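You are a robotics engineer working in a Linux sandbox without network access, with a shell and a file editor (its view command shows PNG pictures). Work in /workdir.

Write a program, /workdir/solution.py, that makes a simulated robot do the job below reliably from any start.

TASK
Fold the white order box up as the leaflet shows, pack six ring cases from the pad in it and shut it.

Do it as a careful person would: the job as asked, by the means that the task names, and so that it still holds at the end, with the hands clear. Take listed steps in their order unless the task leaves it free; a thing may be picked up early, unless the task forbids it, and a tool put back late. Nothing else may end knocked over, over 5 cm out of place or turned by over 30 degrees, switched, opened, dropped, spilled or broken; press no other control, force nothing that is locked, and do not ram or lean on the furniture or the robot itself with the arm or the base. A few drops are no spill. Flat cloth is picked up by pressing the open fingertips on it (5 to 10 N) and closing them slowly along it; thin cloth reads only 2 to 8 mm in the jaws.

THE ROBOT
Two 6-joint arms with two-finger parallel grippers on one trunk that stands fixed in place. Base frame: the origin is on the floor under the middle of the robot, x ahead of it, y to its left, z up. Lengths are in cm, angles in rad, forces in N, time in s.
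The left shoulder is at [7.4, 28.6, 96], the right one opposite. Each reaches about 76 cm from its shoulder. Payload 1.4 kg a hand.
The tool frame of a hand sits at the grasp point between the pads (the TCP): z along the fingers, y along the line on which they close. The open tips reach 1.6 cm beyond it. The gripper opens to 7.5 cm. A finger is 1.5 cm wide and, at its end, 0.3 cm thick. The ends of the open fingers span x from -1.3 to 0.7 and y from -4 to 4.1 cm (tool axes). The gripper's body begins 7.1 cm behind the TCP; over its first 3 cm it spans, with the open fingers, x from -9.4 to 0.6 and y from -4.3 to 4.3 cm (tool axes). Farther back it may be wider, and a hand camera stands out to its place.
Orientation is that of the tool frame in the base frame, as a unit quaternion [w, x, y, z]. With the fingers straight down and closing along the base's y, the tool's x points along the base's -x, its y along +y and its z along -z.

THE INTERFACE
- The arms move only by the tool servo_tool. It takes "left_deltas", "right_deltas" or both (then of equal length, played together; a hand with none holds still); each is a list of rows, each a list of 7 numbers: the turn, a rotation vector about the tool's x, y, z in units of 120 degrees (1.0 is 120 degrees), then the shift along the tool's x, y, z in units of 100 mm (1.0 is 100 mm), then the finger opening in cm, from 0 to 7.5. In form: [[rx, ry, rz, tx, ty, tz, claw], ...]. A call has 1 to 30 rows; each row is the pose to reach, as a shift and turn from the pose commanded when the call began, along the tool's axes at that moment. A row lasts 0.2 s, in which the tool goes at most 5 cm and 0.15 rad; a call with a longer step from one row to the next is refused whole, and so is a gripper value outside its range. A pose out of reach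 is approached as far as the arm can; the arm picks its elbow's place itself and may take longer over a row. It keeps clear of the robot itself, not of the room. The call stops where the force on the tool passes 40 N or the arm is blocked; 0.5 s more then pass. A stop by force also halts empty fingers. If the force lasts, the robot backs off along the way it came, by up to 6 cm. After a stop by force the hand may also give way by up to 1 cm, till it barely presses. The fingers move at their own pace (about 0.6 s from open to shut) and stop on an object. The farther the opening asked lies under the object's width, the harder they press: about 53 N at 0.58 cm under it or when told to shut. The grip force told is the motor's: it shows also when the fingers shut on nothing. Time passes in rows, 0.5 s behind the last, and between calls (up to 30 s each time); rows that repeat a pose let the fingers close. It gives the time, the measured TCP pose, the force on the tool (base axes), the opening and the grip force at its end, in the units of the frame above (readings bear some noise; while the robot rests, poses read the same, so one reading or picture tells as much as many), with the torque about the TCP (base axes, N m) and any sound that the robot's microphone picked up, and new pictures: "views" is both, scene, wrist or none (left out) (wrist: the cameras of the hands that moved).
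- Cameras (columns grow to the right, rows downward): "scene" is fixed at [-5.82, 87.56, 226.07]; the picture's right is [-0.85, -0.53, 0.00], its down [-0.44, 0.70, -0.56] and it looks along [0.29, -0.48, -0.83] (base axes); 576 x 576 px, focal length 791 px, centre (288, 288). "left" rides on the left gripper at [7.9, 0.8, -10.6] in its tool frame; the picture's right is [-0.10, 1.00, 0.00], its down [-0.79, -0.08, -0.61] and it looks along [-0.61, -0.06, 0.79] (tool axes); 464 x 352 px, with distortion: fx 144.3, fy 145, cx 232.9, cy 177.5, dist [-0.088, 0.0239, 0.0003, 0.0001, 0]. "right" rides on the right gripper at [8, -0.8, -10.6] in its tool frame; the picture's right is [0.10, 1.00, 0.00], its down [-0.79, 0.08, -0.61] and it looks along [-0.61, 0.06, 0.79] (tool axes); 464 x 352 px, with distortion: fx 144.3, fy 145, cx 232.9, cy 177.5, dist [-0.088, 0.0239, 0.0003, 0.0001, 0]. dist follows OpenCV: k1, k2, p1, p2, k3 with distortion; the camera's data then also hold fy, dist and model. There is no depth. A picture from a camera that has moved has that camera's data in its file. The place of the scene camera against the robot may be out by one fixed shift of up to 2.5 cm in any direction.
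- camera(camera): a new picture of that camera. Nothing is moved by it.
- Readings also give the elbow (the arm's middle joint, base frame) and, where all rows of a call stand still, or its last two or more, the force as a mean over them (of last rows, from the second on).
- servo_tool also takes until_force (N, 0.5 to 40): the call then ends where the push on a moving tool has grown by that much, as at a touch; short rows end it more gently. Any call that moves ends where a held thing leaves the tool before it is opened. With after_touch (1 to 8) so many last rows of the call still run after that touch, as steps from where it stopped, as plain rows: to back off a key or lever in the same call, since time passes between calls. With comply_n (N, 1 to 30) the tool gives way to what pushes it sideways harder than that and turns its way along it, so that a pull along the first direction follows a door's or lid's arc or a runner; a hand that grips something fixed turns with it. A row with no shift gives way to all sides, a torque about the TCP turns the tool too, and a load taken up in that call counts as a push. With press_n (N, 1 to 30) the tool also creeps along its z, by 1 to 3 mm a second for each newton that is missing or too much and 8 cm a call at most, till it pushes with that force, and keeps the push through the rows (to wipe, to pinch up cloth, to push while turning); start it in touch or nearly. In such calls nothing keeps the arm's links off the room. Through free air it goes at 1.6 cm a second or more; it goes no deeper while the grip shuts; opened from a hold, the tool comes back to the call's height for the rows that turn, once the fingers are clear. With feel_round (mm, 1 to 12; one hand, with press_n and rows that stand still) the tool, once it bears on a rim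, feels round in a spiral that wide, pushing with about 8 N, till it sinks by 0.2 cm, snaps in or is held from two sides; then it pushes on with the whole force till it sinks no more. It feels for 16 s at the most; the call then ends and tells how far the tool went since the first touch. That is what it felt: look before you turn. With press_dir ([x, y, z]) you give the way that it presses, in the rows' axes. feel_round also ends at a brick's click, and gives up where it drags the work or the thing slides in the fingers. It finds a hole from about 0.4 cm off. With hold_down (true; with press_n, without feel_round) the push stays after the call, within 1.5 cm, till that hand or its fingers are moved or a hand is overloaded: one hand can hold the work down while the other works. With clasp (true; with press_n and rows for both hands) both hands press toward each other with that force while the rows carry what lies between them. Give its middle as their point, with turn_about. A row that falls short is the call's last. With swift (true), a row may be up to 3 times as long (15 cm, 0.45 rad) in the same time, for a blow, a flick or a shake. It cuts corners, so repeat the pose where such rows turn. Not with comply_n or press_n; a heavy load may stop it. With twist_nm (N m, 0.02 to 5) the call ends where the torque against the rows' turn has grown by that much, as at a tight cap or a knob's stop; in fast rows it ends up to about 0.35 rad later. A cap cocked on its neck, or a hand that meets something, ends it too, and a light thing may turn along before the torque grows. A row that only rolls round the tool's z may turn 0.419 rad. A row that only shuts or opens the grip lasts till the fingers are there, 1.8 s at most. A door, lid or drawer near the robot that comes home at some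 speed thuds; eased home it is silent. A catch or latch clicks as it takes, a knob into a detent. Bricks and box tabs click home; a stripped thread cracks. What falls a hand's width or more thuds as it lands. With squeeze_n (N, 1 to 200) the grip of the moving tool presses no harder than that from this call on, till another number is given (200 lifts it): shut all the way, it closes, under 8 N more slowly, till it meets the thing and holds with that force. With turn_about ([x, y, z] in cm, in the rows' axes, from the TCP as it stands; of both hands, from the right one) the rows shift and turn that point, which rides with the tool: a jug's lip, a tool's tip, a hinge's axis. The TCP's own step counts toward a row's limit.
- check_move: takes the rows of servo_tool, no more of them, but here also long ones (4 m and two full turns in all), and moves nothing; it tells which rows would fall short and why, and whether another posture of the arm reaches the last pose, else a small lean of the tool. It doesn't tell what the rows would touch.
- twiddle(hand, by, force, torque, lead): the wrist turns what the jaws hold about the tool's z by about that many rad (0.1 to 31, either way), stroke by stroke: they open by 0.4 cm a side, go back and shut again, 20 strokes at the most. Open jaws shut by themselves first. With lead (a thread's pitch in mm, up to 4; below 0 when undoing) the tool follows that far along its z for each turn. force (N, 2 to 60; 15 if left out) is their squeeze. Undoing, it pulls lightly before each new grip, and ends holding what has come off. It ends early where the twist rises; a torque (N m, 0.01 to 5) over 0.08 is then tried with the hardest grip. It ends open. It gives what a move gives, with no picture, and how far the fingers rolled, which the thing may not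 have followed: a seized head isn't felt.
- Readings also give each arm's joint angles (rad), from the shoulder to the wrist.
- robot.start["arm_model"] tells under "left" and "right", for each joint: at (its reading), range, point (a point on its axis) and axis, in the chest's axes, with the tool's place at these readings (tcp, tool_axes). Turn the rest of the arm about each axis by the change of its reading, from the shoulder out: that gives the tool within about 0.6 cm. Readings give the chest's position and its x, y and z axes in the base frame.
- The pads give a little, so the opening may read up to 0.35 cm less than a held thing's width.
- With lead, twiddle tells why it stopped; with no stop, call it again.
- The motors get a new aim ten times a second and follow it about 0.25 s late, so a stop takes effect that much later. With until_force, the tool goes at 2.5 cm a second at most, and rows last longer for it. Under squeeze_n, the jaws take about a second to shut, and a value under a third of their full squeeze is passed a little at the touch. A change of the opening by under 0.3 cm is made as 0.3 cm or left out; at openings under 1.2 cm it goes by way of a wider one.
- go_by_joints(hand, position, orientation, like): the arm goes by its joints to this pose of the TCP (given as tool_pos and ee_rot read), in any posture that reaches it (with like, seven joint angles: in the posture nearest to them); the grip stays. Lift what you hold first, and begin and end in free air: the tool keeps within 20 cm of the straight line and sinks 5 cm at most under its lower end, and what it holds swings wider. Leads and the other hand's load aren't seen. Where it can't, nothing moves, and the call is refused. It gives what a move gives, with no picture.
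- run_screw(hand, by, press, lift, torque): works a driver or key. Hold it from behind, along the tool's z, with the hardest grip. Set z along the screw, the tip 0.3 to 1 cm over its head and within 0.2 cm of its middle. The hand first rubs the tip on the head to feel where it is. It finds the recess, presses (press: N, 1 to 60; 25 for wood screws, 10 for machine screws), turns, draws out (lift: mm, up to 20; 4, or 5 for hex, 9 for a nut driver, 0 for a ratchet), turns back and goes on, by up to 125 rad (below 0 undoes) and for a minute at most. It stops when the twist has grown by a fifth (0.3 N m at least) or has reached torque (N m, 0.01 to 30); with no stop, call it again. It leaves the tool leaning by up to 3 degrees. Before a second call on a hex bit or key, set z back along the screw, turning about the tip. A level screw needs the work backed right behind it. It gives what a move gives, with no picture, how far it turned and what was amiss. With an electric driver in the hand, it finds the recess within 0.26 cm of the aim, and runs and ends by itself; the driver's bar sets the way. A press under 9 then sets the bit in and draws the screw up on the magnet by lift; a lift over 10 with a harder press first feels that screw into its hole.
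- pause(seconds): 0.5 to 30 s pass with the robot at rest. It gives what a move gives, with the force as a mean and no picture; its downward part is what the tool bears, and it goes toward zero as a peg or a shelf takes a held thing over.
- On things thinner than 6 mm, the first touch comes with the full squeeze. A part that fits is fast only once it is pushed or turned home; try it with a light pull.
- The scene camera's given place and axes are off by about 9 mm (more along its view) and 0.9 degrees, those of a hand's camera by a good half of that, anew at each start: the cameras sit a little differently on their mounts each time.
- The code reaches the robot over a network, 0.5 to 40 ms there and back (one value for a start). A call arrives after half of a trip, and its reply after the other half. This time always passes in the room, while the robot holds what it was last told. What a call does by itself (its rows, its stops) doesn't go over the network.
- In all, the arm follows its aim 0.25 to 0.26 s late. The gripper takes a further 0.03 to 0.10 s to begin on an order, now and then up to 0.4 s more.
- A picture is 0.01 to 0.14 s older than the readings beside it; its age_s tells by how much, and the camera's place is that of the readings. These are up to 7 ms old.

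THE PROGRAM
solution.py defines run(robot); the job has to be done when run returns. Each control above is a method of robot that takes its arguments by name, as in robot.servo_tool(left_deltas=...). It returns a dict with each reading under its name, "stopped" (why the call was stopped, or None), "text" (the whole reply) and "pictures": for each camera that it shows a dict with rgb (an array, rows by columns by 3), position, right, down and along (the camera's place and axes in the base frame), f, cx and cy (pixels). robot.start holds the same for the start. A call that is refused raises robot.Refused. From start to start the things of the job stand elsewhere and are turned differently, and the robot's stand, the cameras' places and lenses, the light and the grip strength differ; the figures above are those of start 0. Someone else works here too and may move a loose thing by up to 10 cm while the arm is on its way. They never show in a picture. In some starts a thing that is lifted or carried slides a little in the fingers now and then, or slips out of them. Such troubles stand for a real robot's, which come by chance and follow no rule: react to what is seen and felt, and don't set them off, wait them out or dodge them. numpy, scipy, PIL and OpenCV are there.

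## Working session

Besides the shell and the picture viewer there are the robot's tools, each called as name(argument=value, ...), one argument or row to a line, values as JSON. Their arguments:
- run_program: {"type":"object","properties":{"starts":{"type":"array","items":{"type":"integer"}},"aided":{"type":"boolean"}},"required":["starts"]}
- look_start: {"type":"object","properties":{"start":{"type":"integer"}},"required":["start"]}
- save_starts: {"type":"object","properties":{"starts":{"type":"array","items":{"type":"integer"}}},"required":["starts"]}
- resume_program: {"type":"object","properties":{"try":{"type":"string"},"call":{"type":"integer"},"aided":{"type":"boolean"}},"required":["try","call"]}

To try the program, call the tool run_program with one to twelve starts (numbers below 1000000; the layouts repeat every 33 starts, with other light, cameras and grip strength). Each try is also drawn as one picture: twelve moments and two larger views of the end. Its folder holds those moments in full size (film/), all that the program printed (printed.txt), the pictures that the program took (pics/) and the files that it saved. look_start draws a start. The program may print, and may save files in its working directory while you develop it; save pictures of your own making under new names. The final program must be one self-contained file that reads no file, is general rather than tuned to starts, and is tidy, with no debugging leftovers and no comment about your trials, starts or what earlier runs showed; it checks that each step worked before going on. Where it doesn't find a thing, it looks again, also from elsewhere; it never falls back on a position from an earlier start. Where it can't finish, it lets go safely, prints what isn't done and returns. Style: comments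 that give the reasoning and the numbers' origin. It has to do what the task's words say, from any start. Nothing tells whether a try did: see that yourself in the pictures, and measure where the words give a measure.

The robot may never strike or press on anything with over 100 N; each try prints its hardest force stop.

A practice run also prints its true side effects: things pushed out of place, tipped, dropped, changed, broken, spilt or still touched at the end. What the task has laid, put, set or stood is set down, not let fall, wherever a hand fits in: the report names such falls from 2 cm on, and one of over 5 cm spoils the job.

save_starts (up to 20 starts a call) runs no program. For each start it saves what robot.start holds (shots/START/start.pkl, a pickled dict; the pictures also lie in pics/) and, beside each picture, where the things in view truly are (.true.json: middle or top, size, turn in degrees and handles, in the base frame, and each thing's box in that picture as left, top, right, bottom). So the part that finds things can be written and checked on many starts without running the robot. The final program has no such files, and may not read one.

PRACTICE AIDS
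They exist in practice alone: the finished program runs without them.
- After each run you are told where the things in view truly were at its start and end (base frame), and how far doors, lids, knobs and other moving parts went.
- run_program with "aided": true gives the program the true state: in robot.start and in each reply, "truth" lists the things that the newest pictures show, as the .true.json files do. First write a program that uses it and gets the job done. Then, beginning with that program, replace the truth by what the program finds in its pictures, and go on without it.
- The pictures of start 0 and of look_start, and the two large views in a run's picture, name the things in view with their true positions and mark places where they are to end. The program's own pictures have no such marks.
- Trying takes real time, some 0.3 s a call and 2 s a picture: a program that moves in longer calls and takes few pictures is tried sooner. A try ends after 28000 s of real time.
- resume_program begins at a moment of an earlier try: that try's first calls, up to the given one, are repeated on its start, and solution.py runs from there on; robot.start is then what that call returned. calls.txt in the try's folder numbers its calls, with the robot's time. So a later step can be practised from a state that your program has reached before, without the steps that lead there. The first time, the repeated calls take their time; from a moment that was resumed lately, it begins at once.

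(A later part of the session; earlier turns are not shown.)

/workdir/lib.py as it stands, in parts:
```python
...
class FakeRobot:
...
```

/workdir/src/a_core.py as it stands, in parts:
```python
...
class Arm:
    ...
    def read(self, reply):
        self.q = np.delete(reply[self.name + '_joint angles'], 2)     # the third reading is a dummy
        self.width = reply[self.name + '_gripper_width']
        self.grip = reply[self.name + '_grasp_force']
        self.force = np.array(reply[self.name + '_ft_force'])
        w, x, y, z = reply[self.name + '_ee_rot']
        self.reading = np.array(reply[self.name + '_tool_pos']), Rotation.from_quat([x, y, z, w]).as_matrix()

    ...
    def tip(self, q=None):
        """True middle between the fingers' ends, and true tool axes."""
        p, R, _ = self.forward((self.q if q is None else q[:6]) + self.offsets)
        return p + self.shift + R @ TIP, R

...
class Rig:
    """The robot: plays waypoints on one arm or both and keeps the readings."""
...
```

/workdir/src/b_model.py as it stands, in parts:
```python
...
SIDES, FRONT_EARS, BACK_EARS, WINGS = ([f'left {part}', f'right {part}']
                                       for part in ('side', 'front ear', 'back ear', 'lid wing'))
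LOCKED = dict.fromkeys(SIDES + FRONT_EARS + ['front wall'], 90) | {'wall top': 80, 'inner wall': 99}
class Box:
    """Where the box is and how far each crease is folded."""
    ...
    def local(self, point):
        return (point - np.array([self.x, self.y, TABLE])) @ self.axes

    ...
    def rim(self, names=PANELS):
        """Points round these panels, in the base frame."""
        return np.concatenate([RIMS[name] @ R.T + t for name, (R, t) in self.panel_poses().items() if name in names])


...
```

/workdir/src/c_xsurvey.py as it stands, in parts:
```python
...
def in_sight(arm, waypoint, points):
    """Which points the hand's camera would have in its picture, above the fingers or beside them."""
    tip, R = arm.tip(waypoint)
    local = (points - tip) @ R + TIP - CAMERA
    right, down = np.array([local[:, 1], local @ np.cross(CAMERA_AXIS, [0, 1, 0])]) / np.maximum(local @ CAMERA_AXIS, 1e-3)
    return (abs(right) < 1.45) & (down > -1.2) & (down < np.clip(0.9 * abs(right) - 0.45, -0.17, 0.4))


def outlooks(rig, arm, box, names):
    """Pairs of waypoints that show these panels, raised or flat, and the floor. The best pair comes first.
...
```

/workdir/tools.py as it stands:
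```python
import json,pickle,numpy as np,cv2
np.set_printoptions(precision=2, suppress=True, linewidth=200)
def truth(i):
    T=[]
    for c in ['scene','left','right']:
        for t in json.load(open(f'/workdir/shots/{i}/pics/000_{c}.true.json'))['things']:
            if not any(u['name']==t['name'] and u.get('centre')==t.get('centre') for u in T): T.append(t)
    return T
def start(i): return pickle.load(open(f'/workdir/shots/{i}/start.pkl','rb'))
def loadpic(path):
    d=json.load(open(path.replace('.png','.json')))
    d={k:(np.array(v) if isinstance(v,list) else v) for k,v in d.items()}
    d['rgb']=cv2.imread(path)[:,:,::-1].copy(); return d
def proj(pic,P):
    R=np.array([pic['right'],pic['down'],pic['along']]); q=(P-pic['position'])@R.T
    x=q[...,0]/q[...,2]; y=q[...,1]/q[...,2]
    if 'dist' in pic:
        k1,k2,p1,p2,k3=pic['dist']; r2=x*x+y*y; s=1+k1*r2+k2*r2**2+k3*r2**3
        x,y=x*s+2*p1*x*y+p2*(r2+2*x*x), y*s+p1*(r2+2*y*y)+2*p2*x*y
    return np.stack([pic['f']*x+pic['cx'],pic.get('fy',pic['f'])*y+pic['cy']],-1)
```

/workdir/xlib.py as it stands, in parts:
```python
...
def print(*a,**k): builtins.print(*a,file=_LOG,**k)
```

```bash
cd /workdir; cat src/g_lid.py src/h_pack.py dev.py exp40.py mock2.py mk.sh
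```

```text
# ----------------------------------------------------------------------------------------------- lid

def roll_onto(rig, box, name):
    """Start a flat wing: take the lid by its flap and roll the whole box over onto the wing, which stays on the table."""
    arm, s = rig.left, np.sign(LEVEL_CREASES[name][0][0])
    pivot = box.at(s * WING_X, 22)
    need(box.at(s * (WING_X + 3), 22)[0] > rig.edge, f'the {name}')

    def rolled(c, angle):
        tip, R = arm.tip(c.pose(0, c.width - 2.8, 0, 0))
        roll = turn(s * np.radians(angle) * box.axes[:, 1])
        return arm.aim(pivot + roll @ (tip - pivot), roll @ R, 0, -min(6, angle / 2) * UP, box.at(s * 12, 25))

    def most(c):
        if min(map(arm.slack, (c.hover(), c.pose(0, 1, 0, 0)))) < 0.05:
            return -1
        return next((a - 5 for a in range(5, 56, 5) if arm.slack(rolled(c, a)) < 0.05), 55)

    slants = (0, 10, -10, 20, -20, 30, -30, 37, -37)
    c = max((Crease(arm, box, 'lid flap', flip, -s * 3, slant) for slant in slants for flip in (1, -1)), key=most)
    way = [rolled(c, angle) for angle in np.linspace(0, most(c), 10)]
    need(most(c) >= 35 and rig.clear(arm, way), f'the {name}')
    height = clamp(rig, c, 2.8)
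    rig.move(arm, *way, *way[-1:] * 6, *way[::-1])
    unclamp(rig, c, height)


def start_lid(rig, box):
    """Take the lid by its flap and lift its end off the table.

    On the way down the hand keeps some of its lean, which bends the flap in, but not so far that it would rest
    square: its spring against the front wall is what keeps the box shut.
    """
    c = best_crease(rig, box, 'lid flap', 44)
    height, most = c.width - 2, c.most_lean(58)

    def at(angle, lean, gap=0.0, out=0.0):
        R, t = box.folded({'back wall': 0.7 * angle, 'lid': 0.3 * angle}).panel_poses()['lid']
        hinge = R @ [0, FLAP_Y, CARD / 2] + t - c.origin
        r = height + out
        return c.pose(hinge @ c.out - r * sin(lean), hinge[2] + r * cos(lean), lean, gap, OUTER, -angle / 60)

    way = [w for w in (at(angle, angle) for angle in np.linspace(0, most, 10)) if c.arm.slack(w) > 0.02]
    with holding_floor(rig, rig.right, box, 2):
        clamp(rig, c, 2)
        rig.move(c.arm, *way, *way[-1:] * 6, *[at(angle, lean) for angle, lean in ((40, 44), (30, 42), (22, 40), (18, 38), (18, 38))])
        rig.fly(c.arm, at(18, 25, 0.5), at(18, 10, 1.5), at(18, 0, 2.5, 1), at(18, 0, 4, 2), at(18, 0, 4, 4),
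                c.pose(1, 14, 0, 4), c.pose(5, 14, 0, 0))
    box.angles |= {'back wall': 5, 'lid': 5, 'lid flap': 65}


def on_lid(arm, box, back, lid, d, lean=45, push=0.0, off=0.0):
    """Waypoint with the shut fingers on the lid's outside, d from its crease, for these angles of the creases."""
    R = hand_axes(box, -22, lean, 0)
    tip, _, normal = touch_from_behind(box.folded({'back wall': back, 'lid': lid}), 'lid', (0, LID_Y + d), R)
    return arm.aim(tip - off * normal, R, 0, push * normal, tip)


def behind_lid(arm, box, Y, z, lean):
    return arm.aim(box.at(0, Y, z), hand_axes(box, -22, lean, 0), 0)


def standing_lid(arm, box):
    """Waypoints that come down behind the lid, get under its end and swing it upright."""
    back, lid = box.angles['back wall'], box.angles['lid']
    _, Y, z = box.local(arm.tip(on_lid(arm, box, back, lid, 13, off=0.7))[0])
    z, Y_free = max(z, 0.7), max(Y + 6, 22)
    way = [behind_lid(arm, box, Y_free, max(z + 6, 12), 20), behind_lid(arm, box, Y + 4.5, z + 0.5, 45), behind_lid(arm, box, Y, z, 45)]
    steps = [(b, l, 13, 0.8) for b, l in np.linspace([back, lid], [max(back, 58), max(lid, 20)], 8)[1:]]
    steps += [(max(back, b), max(lid, 22), d, push) for b, d, push in ((66, 11.5, 1), (75, 10, 1.2), (84, 8, 1.5))]
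    return way + [on_lid(arm, box, b, l, d, push=push) for b, l, d, push in steps]


def raise_back(rig, box):
    """Crease the back wall by pushing it against the ears. The hand then waits behind the lid, which stays half open."""
    arm = rig.left
    way = standing_lid(arm, box) + [on_lid(arm, box, 90, 25, d, push=push) for d, push in ((6, 2), (4, 2.5), *[(3, 3.5)] * 8)]
    away = [behind_lid(arm, box, *place) for place in ((10, 7, 45), (15, 7, 45), (20, 7, 45), (26, 10, 35), (29, 16, 20))]
    with holding_floor(rig, rig.right, box, 2):
        need(rig.clear(arm, way + away), 'the lid')
        rig.travel(arm, way[0])
        rig.move(arm, *way[1:])
        rig.fly(arm, *away)
    box.angles |= {'back wall': 40, 'lid': 12}


def shut_lid(rig, box):
    """Push the lid over at its middle, which keeps the back wall up, and tuck the flap in with the other hand.

    That hand first steadies the box by the front wall's top.
    """
    left, right = rig.arms
    flap = box.angles['lid flap']

    def lowered(*steps):
        return [on_lid(left, box, 90, lid, d, np.interp(lid, [30, 84], [42, 20]), push) for lid, d, push in steps]

    def tucking(R):
        def on_flap(lid, angle, r, off=0.0):
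            shape = box.folded({'back wall': 90, 'lid': lid, 'lid flap': angle})
            tip, _, normal = touch_from_behind(shape, 'lid flap', (-2, FLAP_Y + r), R)
            return right.aim(tip - off * normal, R, 0, (angle - flap) / 20 * normal)

        spot, push = box.at(-2, FRONT_Y + 0.2, 5.2), 0.15 * box.axes[:, 1] - UP
        return [[right.aim(spot + z * UP, R, 0) for z in (8, 3, 1.5, 0.8, 0.3)] + [right.aim(spot, R, 0, f * push) for f in (0, 4, 8, 12, 15)],
                [right.aim(spot, R, 0, f * push) for f in (8, 2)] +
                [right.aim(box.at(-2, Y, z), R, 0) for Y, z in ((-9, 5.6), (-12, 7), (-12, 10.5))] +
                [on_flap(66, flap, 3, 1.2)] + [on_flap(66, angle, 3) for angle in np.linspace(flap, 118, 6)],
                [on_flap(71, 116, 3)], [on_flap(76, 116, 2.3)], [right.aim(box.at(-2, Y, z), R, 0) for Y, z in ((-9, 6.5), (-13, 10))]]

    options = (tucking(hand_axes(box, x, y, plate)) for y in (-40, -50) for x in (0, -10, -20, -30) for plate in (0, -30))
    steady, tuck, lower, lowest, away = need(next((ways for ways in options if rig.clear(right, sum(ways, []))), None), 'the lid flap')
    over = standing_lid(left, box)
    over += lowered(*[step for step in ((30, 8.5, 1.8), (40, 9, 1.9), (48, 9, 2), (56, 9, 2), (62, 9, 2), (65, 9, 2))
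                      if step[0] > min(60, box.angles['lid'])])
    home = lowered((90, 9, 5), (90, 9, 8), (90, 9, 10))
    need(rig.clear(left, over + home), 'the lid')
    rig.travel(right, steady[0])
    rig.move(right, *steady[1:])
    rig.travel(left, over[0])
    for arm, way in ((left, over[1:]), (right, tuck), (left, lowered((70, 9, 2.5))), (right, lower), (left, lowered((75, 9, 3))),
                     (right, lowest), (left, lowered((81, 9, 4))), (right, away), (left, lowered((86, 9, 4)))):
        rig.move(arm, *way)
    # The finger is 5.7 cm up if the flap has gone in and 7.6 cm if it stands on the wall, where it would be crushed.
    if box.local(left.tip()[0])[2] < 6.9:
        rig.move(left, *home)
        box.angles |= {'back wall': 90, 'lid': 90, 'lid flap': 90}
    rig.park(right, left)


# ------------------------------------------------------------------------------------------- packing
# Two rows of three, farthest from the arm first. The fingers close across the rows, or across the columns where the
# arm reaches better that way, and there are 2 cm for them. Slanted by 20 degrees or more they clear the walls.

PLANS = [(0, [(X, Y) for Y in (3.3, -2.9) for X in (5.5, 0, -5.5)], (20, 25, 30, 35)),
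         (90, [(X, Y) for Y in (3.4, -2.2) for X in (5.9, 0, -5.9)], (20, 25, 30, 35, 40))]


def case_grip(arm, centre, yaw, slant, opening, rise=0.0, press=0.0):
    """Waypoint with the fingers on two faces of a case, slanting back toward the robot."""
    R = yawed(yaw) @ turn([0, -np.radians(slant), 0]) @ DOWN
    return arm.aim(centre + 0.3 * R[:, 2] + rise * UP, R, opening, -press * UP)


def in_reach(arm, centre, yaw, slant):
    return min(arm.slack(case_grip(arm, centre, yaw, slant, 5, rise)) for rise in (0, 7)) > 0.04


def packing_plan(rig, box):
    """For each place in the box: its centre, the hand's yaw there and the slants that reach it."""
    for heading, places, slants in PLANS:
        centres, yaw = [box.at(*place, CARD + CASE_HEIGHT / 2) for place in places], box.yaw + heading
        plan = [(centre, yaw, [slant for slant in slants if in_reach(rig.right, centre, yaw, slant)]) for centre in centres]
        if all(slants for *_, slants in plan):
            return plan
    raise OutOfReach('the inside of the box is out of reach')


def choose_grip(arm, centre, yaw, slants):
    """The hand's yaw and slant at a case, and its slant in the box. Where these differ the case is set down on an edge."""
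    yaws = sorted(((yaw + 45) % 90 - 45 + quarter for quarter in (-90, 0, 90)), key=lambda a: abs(a - 15))[:2]
    options = [(a + twist, slant, there) for a in yaws for twist in (0, -12, 12) for slant in range(20, 55, 5) for there in slants
               if abs(slant - there) <= 15 and in_reach(arm, centre, a + twist, slant)]
    return min(need(options, 'a ring case'),
               key=lambda o: 3 * abs(o[1] - o[2]) + o[1] + 2 * abs((o[0] - yaw + 45) % 90 - 45) + abs(o[0] - 15) / 20)


def pick_case(rig, centre, yaw, slant):
    """Grip a case and lift it just clear of the walls. True if it is in the fingers then."""
    arm = rig.right
    grip = partial(case_grip, arm, centre, yaw, slant)
    rig.travel(arm, grip(6.4, 5))
    if rig.move(arm, *[grip(6.4, rise) for rise in (3, 1.8, 0.7, 0, 0)], *[grip(CASE - 0.4)] * 4) and holds_case(arm):
        rig.move(arm, *[grip(CASE - 0.4, rise) for rise in (1, 3, 5.5)])
        if holds_case(arm):
            return True
    rig.fly(arm, np.r_[arm.sent[:6], 6.4], grip(6.4, 7))
    return False


def holds_case(arm):
    return arm.grip > 4 and abs(arm.width - CASE) < 0.5


def set_case(rig, centre, yaw, slant):
    """Lower the held case onto the box's floor and let go."""
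    grip = partial(case_grip, rig.right, centre, yaw, slant)
    rig.move(rig.right, *[grip(CASE - 0.4, rise) for rise in (4, 2, 0.8, 0.3)], *[grip(CASE - 0.4, 0, 2)] * 2)
    rig.fly(rig.right, *[grip(CASE + 0.7, rise) for rise in (0, 0, 1, 3, 5, 7)])


# ---- dev hooks
import pickle, os, glob, sys, time
np.set_printoptions(precision=2, suppress=True, linewidth=200)
_LOG = open('log.txt', 'w', buffering=1)
DEV = {'spy': None, 'job': None, 'trace': {}, 'n0': 0, 't': 0}
def log(*a): print(*[round(float(v), 2) if isinstance(v, (float, np.floating)) else v for v in a], file=_LOG)
TRUE = {'box': None, 'seen': set(), 'cases': []}
def note_truth(reply):
    DEV['t'] = reply.get('t', DEV['t'])
    if not reply.get('truth'): return
    box = TRUE['box'] = TRUE['box'] or Box(0, 0, 0); TRUE['seen'] = set(); TRUE['cases'] = []
    for t in reply['truth']:
        n = t['name']
        if n == 'white order box': box.x, box.y, box.yaw = *t['centre'][:2], (t['yaw'] + 90) % 360 - 90; TRUE['tilt'] = t.get('tilt', 0); TRUE['seen'].add('floor')
        elif n.startswith('white order box ') and 'now' in t: box.angles[n[16:]] = t['now']; TRUE['seen'].add(n[16:])
        elif n == 'ring case': TRUE['cases'].append((np.array(t['centre']), t['yaw'], t.get('tilt', 0)))
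def short(n): return ''.join(w[0] for w in n.split())
def brief(box): return ' '.join('%s=%.0f' % (short(n), a) for n, a in box.angles.items() if abs(a) > 1.5)
def why(rig):
    return ' | '.join(l for l in rig.reply['text'].split('\n') if 'stopped' in l or 'reach' in l)[:170]
def stamp(): return '#%d/%.0fs' % (DEV['n0'] + (DEV['spy'].n if DEV['spy'] else 0), DEV['t'])
class Spy:
    """passes calls on, notes the truth, counts calls"""
    def __init__(s, robot): s.r = robot; s.start = robot.start; s.Refused = robot.Refused; s.n = 0; note_truth(robot.start); DEV['spy'] = s
    def __getattr__(s, name):
        def call(**k):
            if DEV['t'] > DEV.get('limit', 1e9): DEV['limit'] = 1e9; raise Trouble('dev time limit')
            s.n += 1; r = getattr(s.r, name)(**k); note_truth(r)
            for l in r['text'].split('\n'):
                if any(w in l for w in ('click', 'thud', 'crack')): log('   SOUND', stamp(), l[:100])
            return r
        return call
def keep(tag, views, box):
    item = (tag, [(v.data, v.R, v.p, v.nudge.copy(), v.arm and v.arm.name) for v in views], box and (box.x, box.y, box.yaw, dict(box.angles)),
            TRUE['box'] and (TRUE['box'].x, TRUE['box'].y, TRUE['box'].yaw, dict(TRUE['box'].angles)), set(TRUE['seen']), list(TRUE['cases']), stamp())
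    with open('kept.pkl', 'ab') as f: pickle.dump(item, f)
def save_state():
    j = DEV['job']
    if j is None or j.pad is None: return
    state = dict(arms=[(a.offsets, a.shift, a.mount, a.sent) for a in j.rig.arms], edge=j.rig.edge, pad=j.pad, far=j.farthest, loose=list(j.loose), home=j.home, box=(j.box.x, j.box.y, j.box.yaw, dict(j.box.angles)))
    with open('states.pkl', 'ab') as f: pickle.dump((DEV['n0'] + DEV['spy'].n, state), f)
def load_state(job, run, call):
    best = None
    with open('/workdir/runs/%s/states.pkl' % run, 'rb') as f:
        while True:
            try: n, state = pickle.load(f)
            except EOFError: break
            if n <= call: best = state
    for a, v in zip(job.rig.arms, best['arms']): a.offsets, a.shift, a.mount = v[:3]; a.lost = True
    job.rig.edge, job.pad, job.farthest, job.home, job.box = best['edge'], best['pad'], best['far'], best['home'], Box(*best['box'])
    DEV['n0'] = call; job.loose = best.get('loose', job.loose)
    for a in job.rig.arms: job.rig.fly(a, a.sent)
def report(kind, *a):
    T = TRUE['box']
    if kind == 'fit':
        old, box, loose, share, count = a
        text = ' '.join('%s=%.0f%s' % (short(n), box.angles[n], '(%.0f)' % T.angles[n] if T and n in TRUE['seen'] and abs(T.angles[n] - box.angles[n]) > 2.5 else '' if not T or n in TRUE['seen'] else '?') for n in loose)
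        if T: text += ''.join(' !%s=%.0f(%.0f)' % (short(n), box.angles[n], T.angles[n]) for n in TRUE['seen'] if n not in loose and abs(T.angles[n] - box.angles[n]) > 9)
        err = ' err %.1f %.1f %.1f' % (box.x - T.x, box.y - T.y, box.yaw - T.yaw) if T and 'floor' in TRUE['seen'] else ''
        log('  %s %s %.2f/%d at %.1f %.1f %.0f%s %s' % (stamp(), 'see' if share >= 0.48 else 'BAD', share, count, box.x, box.y, box.yaw, err, text))
    elif kind == 'pressed':
        rig, c, most = a
        if T and not isinstance(rig, Rehearsal): log('    pressed', most, np.round(c.now(), 1), 'w %.1f f %.0f' % (c.arm.width, np.linalg.norm(c.arm.force)), 'true %.0f' % T.angles[c.name], 'mv', c.box.local(T.at(0, 0))[:2].round(1))
    else:
        centre, yaw = a[:2]
        true = min(TRUE['cases'], key=lambda c: np.linalg.norm(c[0] - centre)) if TRUE['cases'] else None
        log('  %s case' % stamp(), centre[:2].round(1), [round(float(v)) for v in a[1:]], *(['err', (centre - true[0])[:2].round(1), round((yaw - true[1] + 45) % 90 - 45)] if true else []))
def _announce(name):
    f = globals()[name]
    def g(rig, *a, **k):
        if not isinstance(rig, Rehearsal): save_state(); log(stamp(), name, *[v for v in [*a, *k.values()] if isinstance(v, str)])
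        return f(rig, *a, **k)
    g.__name__ = name; globals()[name] = g
for _n in 'lift stand overbend carry fold_ear raise_front lock_front press_tabs roll_onto start_lid raise_back shut_lid pick_case set_case'.split(): _announce(_n)
_move = Rig.move
def _traced(self, arm, *way):
    n = DEV['trace'].get(sys._getframe(1).f_code.co_name)
    if not n: return _move(self, arm, *way)
    box = DEV['job'].box
    for i in range(0, len(way), n):
        ok = _move(self, arm, *way[i:i + n]); T = TRUE['box']
        ch = ' '.join('%s=%.0f' % (short(k), v) for k, v in T.angles.items() if k in TRUE['seen'] and abs(v - box.angles[k]) > 2.5) if T else ''
        log('      ', arm.name[0], box.local(arm.tip()[0]).round(1), 'w %.1f g %.0f f %.0f' % (arm.width, arm.grip, np.linalg.norm(arm.force)), ch, *(['mv', (T.at(0, 0) - box.at(0, 0))[:2].round(1), round(T.yaw - box.yaw)] if T else []))
        if not ok: return False
    return True
Rig.move = _traced
_init = Job.__init__
def _job(self, rig): _init(self, rig); DEV['job'] = self
Job.__init__ = _job


def run(robot):
    DEV['limit'] = 1000
    main(Spy(robot))
"""logic test: python3 mock2.py STARTS ; ideal mechanics, no vision"""
import sys, time, numpy as np
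from mock import S, Robot, tools
from t53 import EDGE
import io
def patch(i,R):
    T=tools.truth(i); b=next(t for t in T if t['name']=='white order box')
    cases=[(np.array(t['centre']),t['yaw']) for t in T if t['name']=='ring case']; inside=[]
    (cx,cy),(w,h),a=S.cv2.minAreaRect(np.array([c[0][:2] for c in cases],np.float32))
    pad=S.cv2.boxPoints(((cx,cy),(25,15.6) if w>h else (15.6,25),a))
    def survey(rig): rig.edge=EDGE[i]-1.5; return S.Box(*b['centre'][:2],(b['yaw']+90)%360-90)
    S.TRUE['box']=S.Box(0,0,0); S.survey=survey; S.find_pad=lambda *a: pad; S.keep=lambda *a: None; S.report=lambda *a: None; S.save_state=lambda: None
    S.Job.fit=lambda self,*a: True; S.Rig.view=lambda *a: None
    S.Job.cases_in=lambda self,view: (inside,list(cases))
    S.holds_case=lambda arm: True
    def after(name,f):
        orig=ORIG.setdefault(name,getattr(S,name))
        def g(rig,*a,**k):
            r=orig(rig,*a,**k)
            if not isinstance(rig,S.Rehearsal): f(rig,*a,**k)
            return r
        g.__name__=name; setattr(S,name,g)
    after('lift',lambda rig,box,name: box.angles.update({name:max(box.angles[name],0.6*(S.best_crease(rig,box,name,22).most_lean(50)-10))}))
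    after('roll_onto',lambda rig,box,name: box.angles.update({name:22}))
    after('fold_ear',lambda rig,box,name: box.angles.update({S.PANELS[name][0]:62} if not box.angles['wall top'] else {}))
    def lock(rig,box): box.angles.update(S.LOCKED)
    after('lock_front',lock)
    after('pick_case',lambda rig,c,*a: cases.remove(next(k for k in cases if k[0] is c)) if False else cases.pop([k[0] is c for k in cases].index(True)))
    after('set_case',lambda rig,c,*a: inside.append((c,0)))
    def shut(rig,box): box.angles.update({'back wall':90,'lid':90})
    after('shut_lid',shut)
ORIG={}
for i in map(int,sys.argv[1:]):
    R=Robot(i); patch(i,R); S._LOG=io.StringIO(); t=time.time(); S.run(R)
    text=S._LOG.getvalue(); open('/workdir/tmp/mock/%d.txt'%i,'w').write(text)
    places=[l.split('->')[1].strip() for l in text.split('\n') if l.startswith('place')]
    print(i,'e',EDGE[i],'cpu %.0f t %.0f checks %d'%(time.time()-t,R.r['t'],R.checks),'cannot',text.count('cannot'),'|'.join(' '.join('%.0f'%float(v) for v in p.split()) for p in places),flush=True)
#!/bin/bash
# dev build: library + dev hooks + experiment
cat src/[a-y]_*.py dev.py $1 > solution.py; python3 -m py_compile solution.py
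```

```bash
cd /workdir; cat lg.sh; ls runs | tail -12; for s in 44 41 52 39; do echo == $s; grep -n -E "lock_front|press_tabs|raise_front|SOUND|FRONT DONE" runs/090*$s*/log.txt | cut -c1-120 | head -24; done
```

```text
#!/bin/bash
# lg.sh run start from to
grep -v resync runs/$1_start$2/log.txt | sed 's/^ *//; s/the force on the tool passed.*/FORCE/; s/; the commanded.*//; s/stopped in //; s/ (left hand)/L/; s/ (right hand)/R/; s/the held thing left the tool/SLID/; s/the arm was blocked.*/BLOCKED/; s/ !wt=90([0-9]*)//' | sed -n "$3,$4p" | cut -c1-${5:-130}
087_start52
087_start56
088_start44
089_start52
090_start33
090_start39
090_start41
090_start44
090_start46
090_start50
090_start52
090_start56
== 44
41:#232/369s raise_front
43:#248/395s lock_front
47:#259/416s press_tabs
48:   SOUND #265/422s heard: click, click
51:FRONT DONE
== 41
60:#274/436s raise_front
62:#290/462s lock_front
63:#297/479s press_tabs
65:#311/498s lock_front
67:#327/522s lock_front
69:#343/547s lock_front
73:#368/586s lock_front
74:#375/601s press_tabs
84:#414/657s lock_front
88:#426/678s press_tabs
89:   SOUND #430/683s heard: click, click
93:FRONT DONE
== 52
38:#238/347s raise_front
42:#260/379s lock_front
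43:#267/396s press_tabs
45:FRONT DONE
== 39
57:#285/464s raise_front
61:#307/498s lock_front
62:#314/515s press_tabs
73:#359/579s lock_front
74:#366/596s press_tabs
75:   SOUND #370/602s heard: click, click
82:FRONT DONE
```

```bash
cd /workdir; ./lg.sh 090 44 34 50 200; echo; ./lg.sh 090 41 50 88 200; echo; ./lg.sh 090 52 32 46 200; echo; ./lg.sh 090 39 50 76 200; cat exp41.py
```

```text
#207/321s fold_ear right front ear
#220/342s see 0.68/445 at 42.6 14.3 -7 err 0.5 0.1 -0.1 ls=72 rs=70 iw=22(18) lfe=88 lbe=96 rfe=90 rbe=93?
#220/342s stand left side
#223/354s stand right side
#232/369s see 0.56/546 at 43.0 13.9 -7 err 0.5 -0.1 -0.5 ls=86 rs=86 lfe=88 rfe=90 lbe=96 rbe=93? fw=5(0) iw=9(18)
#232/369s raise_front
#248/395s see 0.49/564 at 43.1 14.0 -7 err 0.6 -0.0 -0.3 ls=86 rs=87 lfe=88 rfe=89 lbe=96 rbe=93? fw=50(46) iw=17(20)
#248/395s lock_front
STOP row 23R: SLID
STOP row 2R: SLID
#259/416s press_tabs
SOUND #265/422s heard: click, click
#276/435s see 0.53/458 at 42.9 13.8 -7 err 0.4 -0.2 -0.3 ls=90 rs=90 lfe=90 rfe=90 lbe=94? rbe=93 fw=90 iw=90(99)
FRONT DONE
#282/440s see 0.58/403 at 42.7 14.5 -7 err 0.2 0.5 -0.3 lbe=96? rbe=93 llw=-0 rlw=1 lf=1
#282/440s lift lid flap
STOP row 12L: FORCE

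#262/407s see 0.66/396 at 42.6 12.3 3 err 0.4 -0.0 0.4 ls=66 rs=69 iw=22(17) lfe=89 lbe=94 rfe=91 rbe=87?
#262/407s stand left side
#265/418s stand right side
#274/436s see 0.64/485 at 42.9 12.4 3 err 0.3 -0.0 0.4 ls=81 rs=86 lfe=89 rfe=90 lbe=95 rbe=86? fw=6(0) iw=8(17)
#274/436s raise_front
#290/462s see 0.49/507 at 42.8 12.6 4 err 0.2 0.2 0.6 ls=81 rs=87 lfe=89 rfe=90 lbe=95 rbe=87? fw=47 iw=20
#290/462s lock_front
#297/479s press_tabs
#311/498s see 0.55/512 at 42.8 12.8 3 err 0.3 -0.1 -0.1 ls=82 rs=87 lfe=87 rfe=87 lbe=96 rbe=87? fw=54 iw=95(74) !wt=0(22)
#311/498s lock_front
#327/522s see 0.49/527 at 42.8 13.3 3 err 0.3 -0.1 0.0 ls=82 rs=87 lfe=90 rfe=87 lbe=95 rbe=86? fw=54 iw=91(74) !wt=0(18)
#327/522s lock_front
#343/547s see 0.58/538 at 42.6 13.8 2 err 0.2 -0.0 0.5 ls=82 rs=87 lfe=88 rfe=89 lbe=95 rbe=86? fw=53 iw=88(74) !wt=0(14)
#343/547s lock_front
#359/571s see 0.50/541 at 42.6 14.1 2 err 0.4 0.0 -0.2 ls=80 rs=88 lfe=88 rfe=88 lbe=95 rbe=87? fw=52 iw=88(74) !wt=0(13)
#359/571s stand left side
#368/586s see 0.56/545 at 42.7 14.0 2 err 0.2 0.1 0.1 ls=82 rs=86 lfe=88 rfe=89 lbe=95 rbe=86? fw=52 iw=88(73) !wt=0(13)
#368/586s lock_front
#375/601s press_tabs
STOP row 8R: SLID
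#392/622s BAD 0.47/440 at 42.9 14.3 2 err 0.2 -0.1 0.1 ls=82 rs=87 lfe=96(88) rfe=55(89) lbe=94 rbe=86? fw=57(52) iw=104(75) !wt=0(32)
#392/622s see 0.56/439 at 42.9 14.3 2 err 0.2 -0.1 0.1 ls=82 rs=87 lfe=96(88) rfe=55(89) lbe=94 rbe=86? fw=57(52) iw=104(75) !wt=0(32)
#395/631s fold_ear right front ear
#408/650s BAD 0.39/468 at 43.2 14.5 3 err 0.5 0.1 0.7 ls=78(82) rs=88(85) lfe=80 rfe=78(80) lbe=95 rbe=86? fw=45(41) iw=103(75) !wt=0(32)
#408/650s BAD 0.46/486 at 42.9 14.4 2 err 0.2 0.0 0.4 ls=82 rs=86 lfe=95(79) rfe=77(80) lbe=94 rbe=87? fw=46(41) iw=102(75) !wt=0(32)
#414/657s see 0.48/371 at 42.9 14.4 3 err 0.2 -0.0 0.7 ls=82 rs=85 lfe=97(79) rfe=81 lbe=94 rbe=86 fw=49? iw=99(75) !wt=0(32)
#414/657s lock_front
STOP row 19R: SLID
STOP row 3R: SLID
#426/678s press_tabs
SOUND #430/683s heard: click, click
#441/696s BAD 0.43/401 at 42.9 15.0 3 err 0.2 0.9 -0.0 ls=90 rs=90 lfe=90 rfe=90 lbe=105(95) rbe=96? fw=90 iw=90(100)
#441/696s see 0.55/416 at 42.9 14.0 3 err 0.2 -0.1 0.1 ls=90 rs=90 lfe=90 rfe=90 lbe=94 rbe=85? fw=90 iw=90(100)
FRONT DONE
#447/704s BAD 0.45/507 at 42.6 15.2 3 err -0.1 1.1 0.1 lbe=96? rbe=94(86) llw=0 rlw=-1 lf=-15(0)
#447/704s see 0.49/504 at 42.6 14.8 3 err -0.1 0.7 0.1 lbe=101? rbe=91(86) llw=0 rlw=-0 lf=-11(0)
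#447/704s lift lid flap
#457/718s see 0.56/475 at 42.4 14.4 3 err -0.2 0.4 -0.1 lbe=95 rbe=86 llw=-1 rlw=0 lf=21
#457/718s stand lid flap

#226/316s see 0.66/451 at 41.1 20.8 -0 err 0.1 0.2 -0.1 ls=71 rs=69 iw=23(18) lfe=87 lbe=96? rfe=87 rbe=95?
#226/316s stand left side
#229/330s stand right side
#238/347s see 0.62/531 at 41.1 20.9 -0 err 0.1 0.1 -0.2 ls=85 rs=86 lfe=87 rfe=87 lbe=96 rbe=95? fw=6(0) iw=7(18)
#238/347s raise_front
#254/372s BAD 0.47/560 at 41.1 20.9 -0 err 0.1 0.1 -0.3 ls=85 rs=85 lfe=87 rfe=86 lbe=96 rbe=95? fw=48 iw=18
#254/372s BAD 0.47/562 at 41.1 20.9 -0 err 0.1 0.1 -0.3 ls=85 rs=85 lfe=87 rfe=86 lbe=96 rbe=95? fw=47 iw=19
#260/379s see 0.58/539 at 41.1 20.7 -1 err 0.1 -0.1 -0.5 ls=85 rs=85 lfe=87 rfe=87 lbe=96 rbe=95 fw=48? iw=18
#260/379s lock_front
#267/396s press_tabs
#281/414s see 0.50/457 at 40.4 15.7 7 err -0.4 -0.1 -0.6 ls=90(86) rs=90(85) lfe=90(87) rfe=90(86) lbe=94 rbe=94? fw=90(50) iw=90(32)
FRONT DONE
#287/419s see 0.52/501 at 40.9 16.3 8 err 0.1 0.5 -0.1 lbe=95? rbe=95 llw=-9(0) rlw=1 lf=6(0)
#287/419s lift lid flap
#297/432s see 0.54/483 at 41.0 15.9 8 err 0.1 0.5 -0.0 lbe=96 rbe=96 llw=2 rlw=-0 lf=22

#273/434s see 0.62/437 at 41.5 26.8 1 err 0.2 0.3 0.1 ls=67 rs=72 iw=20 lfe=96 lbe=96 rfe=86 rbe=89?
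#273/434s stand left side
#276/447s stand right side
#285/464s see 0.59/480 at 41.5 26.8 1 err 0.3 0.2 -0.0 ls=85 rs=86 lfe=95 rfe=86 lbe=96 rbe=89? fw=4(0) iw=10(18)
#285/464s raise_front
#301/490s BAD 0.46/516 at 41.5 26.8 1 err 0.3 0.2 -0.1 ls=81 rs=86 lfe=95 rfe=85 lbe=96 rbe=89? fw=47 iw=22
#301/490s BAD 0.45/514 at 41.5 26.8 1 err 0.3 0.2 -0.1 ls=83 rs=86 lfe=95 rfe=85 lbe=96 rbe=89? fw=49(46) iw=18
#307/498s see 0.50/510 at 41.5 26.8 1 err 0.3 0.2 -0.1 ls=82 rs=86 lfe=96 rfe=85 lbe=96 rbe=89 fw=47? iw=21
#307/498s lock_front
#314/515s press_tabs
STOP row 5R: SLID
#331/537s BAD 0.41/425 at 41.3 27.2 -0 err 0.3 0.0 -0.3 ls=85 rs=86 lfe=94(88) rfe=94(86) lbe=95 rbe=88? fw=56(52) iw=99(73) !wt=0(30)
#331/537s BAD 0.40/423 at 41.3 27.3 -0 err 0.3 0.1 -0.3 ls=84 rs=87 lfe=96(88) rfe=94(86) lbe=95 rbe=88? fw=56(52) iw=100(73) !wt=0(30)
#337/544s see 0.51/437 at 40.9 27.3 -0 err -0.1 0.1 -0.1 ls=84 rs=87 lfe=94(88) rfe=11(86) lbe=95 rbe=89 fw=56? iw=100(73) !wt=0(30)
#340/550s fold_ear right front ear
#353/572s BAD 0.43/426 at 41.5 27.8 3 err 0.1 0.2 -0.5 ls=83 rs=86 lfe=94(88) rfe=88 lbe=96 rbe=89? fw=56(52) iw=99(73) !wt=0(29)
#353/572s BAD 0.42/427 at 41.6 27.8 3 err 0.2 0.2 -0.4 ls=82 rs=87 lfe=94(88) rfe=87 lbe=96 rbe=88? fw=55(52) iw=99(73) !wt=0(29)
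#359/579s see 0.49/418 at 41.5 27.7 2 err 0.1 0.1 -0.7 ls=83 rs=86 lfe=94(88) rfe=85 lbe=96 rbe=89? fw=56(52) iw=99(73) !wt=0(29)
#359/579s lock_front
#366/596s press_tabs
SOUND #370/602s heard: click, click
STOP row 8R: SLID
#384/618s BAD 0.43/378 at 41.7 28.3 2 err 0.3 0.8 -0.9 ls=90 rs=90 lfe=90 rfe=90 lbe=101(95) rbe=93? fw=90 iw=90(98)
#384/618s BAD 0.41/413 at 41.7 28.3 2 err 0.3 0.8 -0.7 ls=90 rs=90 lfe=90 rfe=90 lbe=102(95) rbe=94? fw=90 iw=90(98)
#390/624s see 0.55/413 at 41.4 27.7 3 err 0.0 0.2 -0.5 ls=90 rs=90 lfe=90 rfe=90? lbe=95 rbe=88 fw=90 iw=90(98)
FRONT DONE
#397/629s see 0.58/346 at 41.5 28.0 2 err 0.1 0.5 -0.6 lbe=85? rbe=91 llw=-2 rlw=3 lf=1


def run(robot):
    job = Job(Rig(Spy(robot))); rig = job.rig
    t = robot.start['t']
    if t < 200:
        load_state(job, '087_start44', 135)
        rig.view()
        DEV['trace'] = {'overbend': 1}
        overbend(rig, job.box, 'left side')
    else:
        load_state(job, '087_start52', 309)
        rig.view()
        DEV['trace'] = {'lock_front': 1, 'press_tabs': 2}
        log(brief(job.box), '|', brief(TRUE['box']), TRUE['seen'])
        lock_front(rig, job.box)
    log(brief(TRUE['box']))
```

```bash
cd /workdir; cat lib.py; sed -n 1,60p mock.py | cut -c1-200; cat t71.py | head -30
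```

```text
import sys, importlib.util, glob, os, numpy as np
sys.path.insert(0,'/workdir')
import tools
src=''.join(open(f).read() for f in sorted(glob.glob('/workdir/src/[a-y]_*.py')))
exec(src)
def log(*a): print(*a)
def keep(*a): pass
class FakeRobot:
    def __init__(s,i=0): s.start=tools.start(i)
"""kinematic mock with a crude renderer: python3 mock.py START -> catches python errors"""
import sys, os, copy, numpy as np, importlib.util
sys.path.insert(0,'/workdir')
import tools
from scipy.spatial.transform import Rotation as Rot
os.makedirs('/workdir/tmp/mock',exist_ok=True); os.chdir('/workdir/tmp/mock')
spec=importlib.util.spec_from_file_location('sol','/workdir/solution.py'); S=importlib.util.module_from_spec(spec); spec.loader.exec_module(S)
class Refused(Exception): pass
class Robot:
    Refused=Refused
    def __init__(s,i):
        s.start=tools.start(i); s.start['truth']=tools.truth(i); s.r=dict(s.start); s.arm={h:S.Arm(h,s.start) for h in('left','right')}
        s.r['stopped']=None; s.r['text']=''; s.calls=0; s.pics=0; s.checks=0
    def set(s,h,q):
        a=s.arm[h]; a.q=q; p,R,_=a.forward(q); s.r[h+'_joint angles']=list(np.insert(q,2,0)); s.r[h+'_tool_pos']=list(p); q=Rot.from_matrix(R).as_quat(); s.r[h+'_ee_rot']=[q[3],*q[:3]]
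    def servo_tool(s,**k):
        s.calls+=1; n=0
        for h in('left','right'):
            if h+'_deltas' in k:
                a=s.arm[h]; p0,R0,_=a.forward(a.q); rows=np.array(k[h+'_deltas']); assert 1<=len(rows)<=30 and np.isfinite(rows).all(); n=len(rows)
                pl,Rl=p0,R0
                for r in rows:
                    p=p0+R0@r[3:6]*10; R=R0@S.turn(r[:3]*np.radians(120))
                    assert np.linalg.norm(p-pl)<=5 and np.linalg.norm(S.turn_of(Rl.T@R))<=.15,'step'
                    pl,Rl=p,R
                s.set(h,a.inverse(p,R)); s.r[h+'_gripper_width']=r[6]
                if 'HOOK' in dir(S): S.HOOK(s,h,rows)
        s.r['t']=round(s.r['t']+n*.2+.5,1)
        return dict(s.r)
    def camera(s,camera): s.pics+=1; return {k:s.r[k] for k in('pictures','truth','text','stopped')}
    def go_by_joints(s,hand,position,orientation,like):
        s.set(hand,np.delete(like,2)); return dict(s.r)
    def check_move(s,**k):
        import coll
        s.checks+=1
        for h in('left','right'):
            if h+'_deltas' in k:
                a=s.arm[h]; o='left' if h=='right' else 'right'; p0,R0,_=a.forward(a.q); assert len(k[h+'_deltas'])<=30
                for r in np.array(k[h+'_deltas']):
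                    q=a.inverse(p0+R0@r[3:6]*10,R0@S.turn(r[:3]*np.radians(120)))
                    g,b=coll.gap(a,np.r_[q,r[6]],s.arm[o],np.r_[s.arm[o].q,s.r[o+'_gripper_width']])
                    if g<0 or b<0:
                        if 'V' in os.environ: print('short',h,round(g,1),round(b,1))
                        return {**s.r,'text':'would fall short'}
        return dict(s.r)
    def pause(s,seconds): return dict(s.r)
if __name__=='__main__':
  for i in map(int,sys.argv[1:]):
    R=Robot(i); S.run(R); print(i,'calls',R.calls,'t',R.r['t'])
exec(open('/workdir/lib.py').read())
rig=Rig(FakeRobot(0)); arm=rig.left
for name in ('left side','left lid wing'):
  print(name)
  for x in (41,43,45,47):
    row=[]
    for y,yaw in product((8,14,26),(-16,0,16)):
        b=Box(x,y,yaw); o=[(c.most_lean(56),c.slant,c.along) for c in creases(arm,b,name,(0,12,-12,22,-22))]
        m=max(o,key=lambda t:t[0]-0.2*abs(t[1])); row.append('%d/%d@%d'%(max(t[0] for t in o if t[1]==0),m[0],m[1]))
    print(x,row)
```

```bash
cd /workdir; export OMP_NUM_THREADS=1 OPENBLAS_NUM_THREADS=1; cat > t72.py <<'E'
exec(open('/workdir/lib.py').read())
import time
rig=Rig(FakeRobot(0)); rig.clear=lambda *a: True
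def short(n): return ''.join(w[0] for w in n.split())
tray=SIDES+FRONT_EARS+BACK_EARS+['inner wall']
for arm,names,ang in ((rig.left,tray,dict.fromkeys(SIDES,60)),(rig.left,SIDES,dict.fromkeys(SIDES,60)),(rig.left,WINGS+['lid flap'],LOCKED|{'lid flap':45}),(rig.left,BACK_EARS+WINGS+['lid flap'],LOCKED|{'lid flap':45}),(rig.right,['back wall'],LOCKED)):
  for x,y,yaw in ((41,14,0),(44,25,16),(45,5,-16)):
    b=Box(x,y,yaw,ang); t=time.time(); pair=next(outlooks(rig,arm,b,names)); t=time.time()-t
    print('%.1fs'%t,[b.local(arm.tip(w)[0]).round().tolist() for w in pair],' '.join('%s %.1f/%.1f'%(short(n),*[in_sight(arm,w,b.rim([n])).mean() for w in pair]) for n in names+['floor']))
E
python3 t72.py
```

```text
0.2s [[-8.0, -3.0, 20.0], [0.0, 4.0, 20.0]] ls 1.0/0.6 rs 0.8/1.0 lfe 1.0/1.0 rfe 0.7/0.6 lbe 1.0/0.0 rbe 1.0/1.0 iw 1.0/0.9 f 1.0/0.8
0.2s [[-0.0, -2.0, 20.0], [-10.0, 8.0, 20.0]] ls 0.5/1.0 rs 1.0/0.7 lfe 1.0/1.0 rfe 1.0/0.5 lbe 0.0/1.0 rbe 0.9/1.0 iw 1.0/1.0 f 0.7/1.0
0.1s [[-11.0, -5.0, 20.0], [-1.0, 5.0, 20.0]] ls 1.0/0.6 rs 0.6/1.0 lfe 1.0/1.0 rfe 0.5/0.4 lbe 1.0/0.0 rbe 0.9/1.0 iw 1.0/1.0 f 1.0/0.9
0.2s [[0.0, -7.0, 16.0], [-8.0, 7.0, 20.0]] ls 0.6/1.0 rs 1.0/0.8 f 0.8/1.0
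0.2s [[-13.0, -3.0, 13.0], [-6.0, 9.0, 20.0]] ls 1.0/0.9 rs 1.0/1.0 f 1.0/1.0
0.1s [[-12.0, -3.0, 20.0], [-2.0, 7.0, 20.0]] ls 1.0/0.7 rs 1.0/0.8 f 1.0/1.0
0.2s [[0.0, 5.0, 20.0], [-8.0, 19.0, 16.0]] llw 0.9/1.0 rlw 0.8/1.0 lf 1.0/1.0 f 0.8/0.9
0.2s [[1.0, 4.0, 20.0], [-9.0, 14.0, 16.0]] llw 0.6/1.0 rlw 1.0/1.0 lf 0.9/1.0 f 0.8/1.0
0.2s [[-5.0, 3.0, 20.0], [-12.0, 16.0, 20.0]] llw 0.8/1.0 rlw 1.0/1.0 lf 0.9/1.0 f 0.9/1.0
0.2s [[0.0, 5.0, 20.0], [-8.0, 19.0, 16.0]] lbe 1.0/1.0 rbe 0.7/0.7 llw 0.9/1.0 rlw 0.8/1.0 lf 1.0/1.0 f 0.8/0.9
0.2s [[1.0, 4.0, 20.0], [-9.0, 14.0, 20.0]] lbe 1.0/1.0 rbe 1.0/1.0 llw 0.6/0.8 rlw 1.0/1.0 lf 0.9/1.0 f 0.8/1.0
0.2s [[-5.0, 3.0, 20.0], [-12.0, 16.0, 20.0]] lbe 1.0/1.0 rbe 0.9/0.7 llw 0.8/1.0 rlw 1.0/1.0 lf 0.9/1.0 f 0.9/1.0
0.1s [[-0.0, -5.0, 16.0], [-8.0, 2.0, 20.0]] bw 1.0/1.0 f 1.0/1.0
0.1s [[-13.0, -1.0, 20.0], [-10.0, -2.0, 16.0]] bw 1.0/1.0 f 1.0/1.0
0.1s [[-2.0, -5.0, 16.0], [-13.0, 6.0, 16.0]] bw 1.0/1.0 f 1.0/1.0
```

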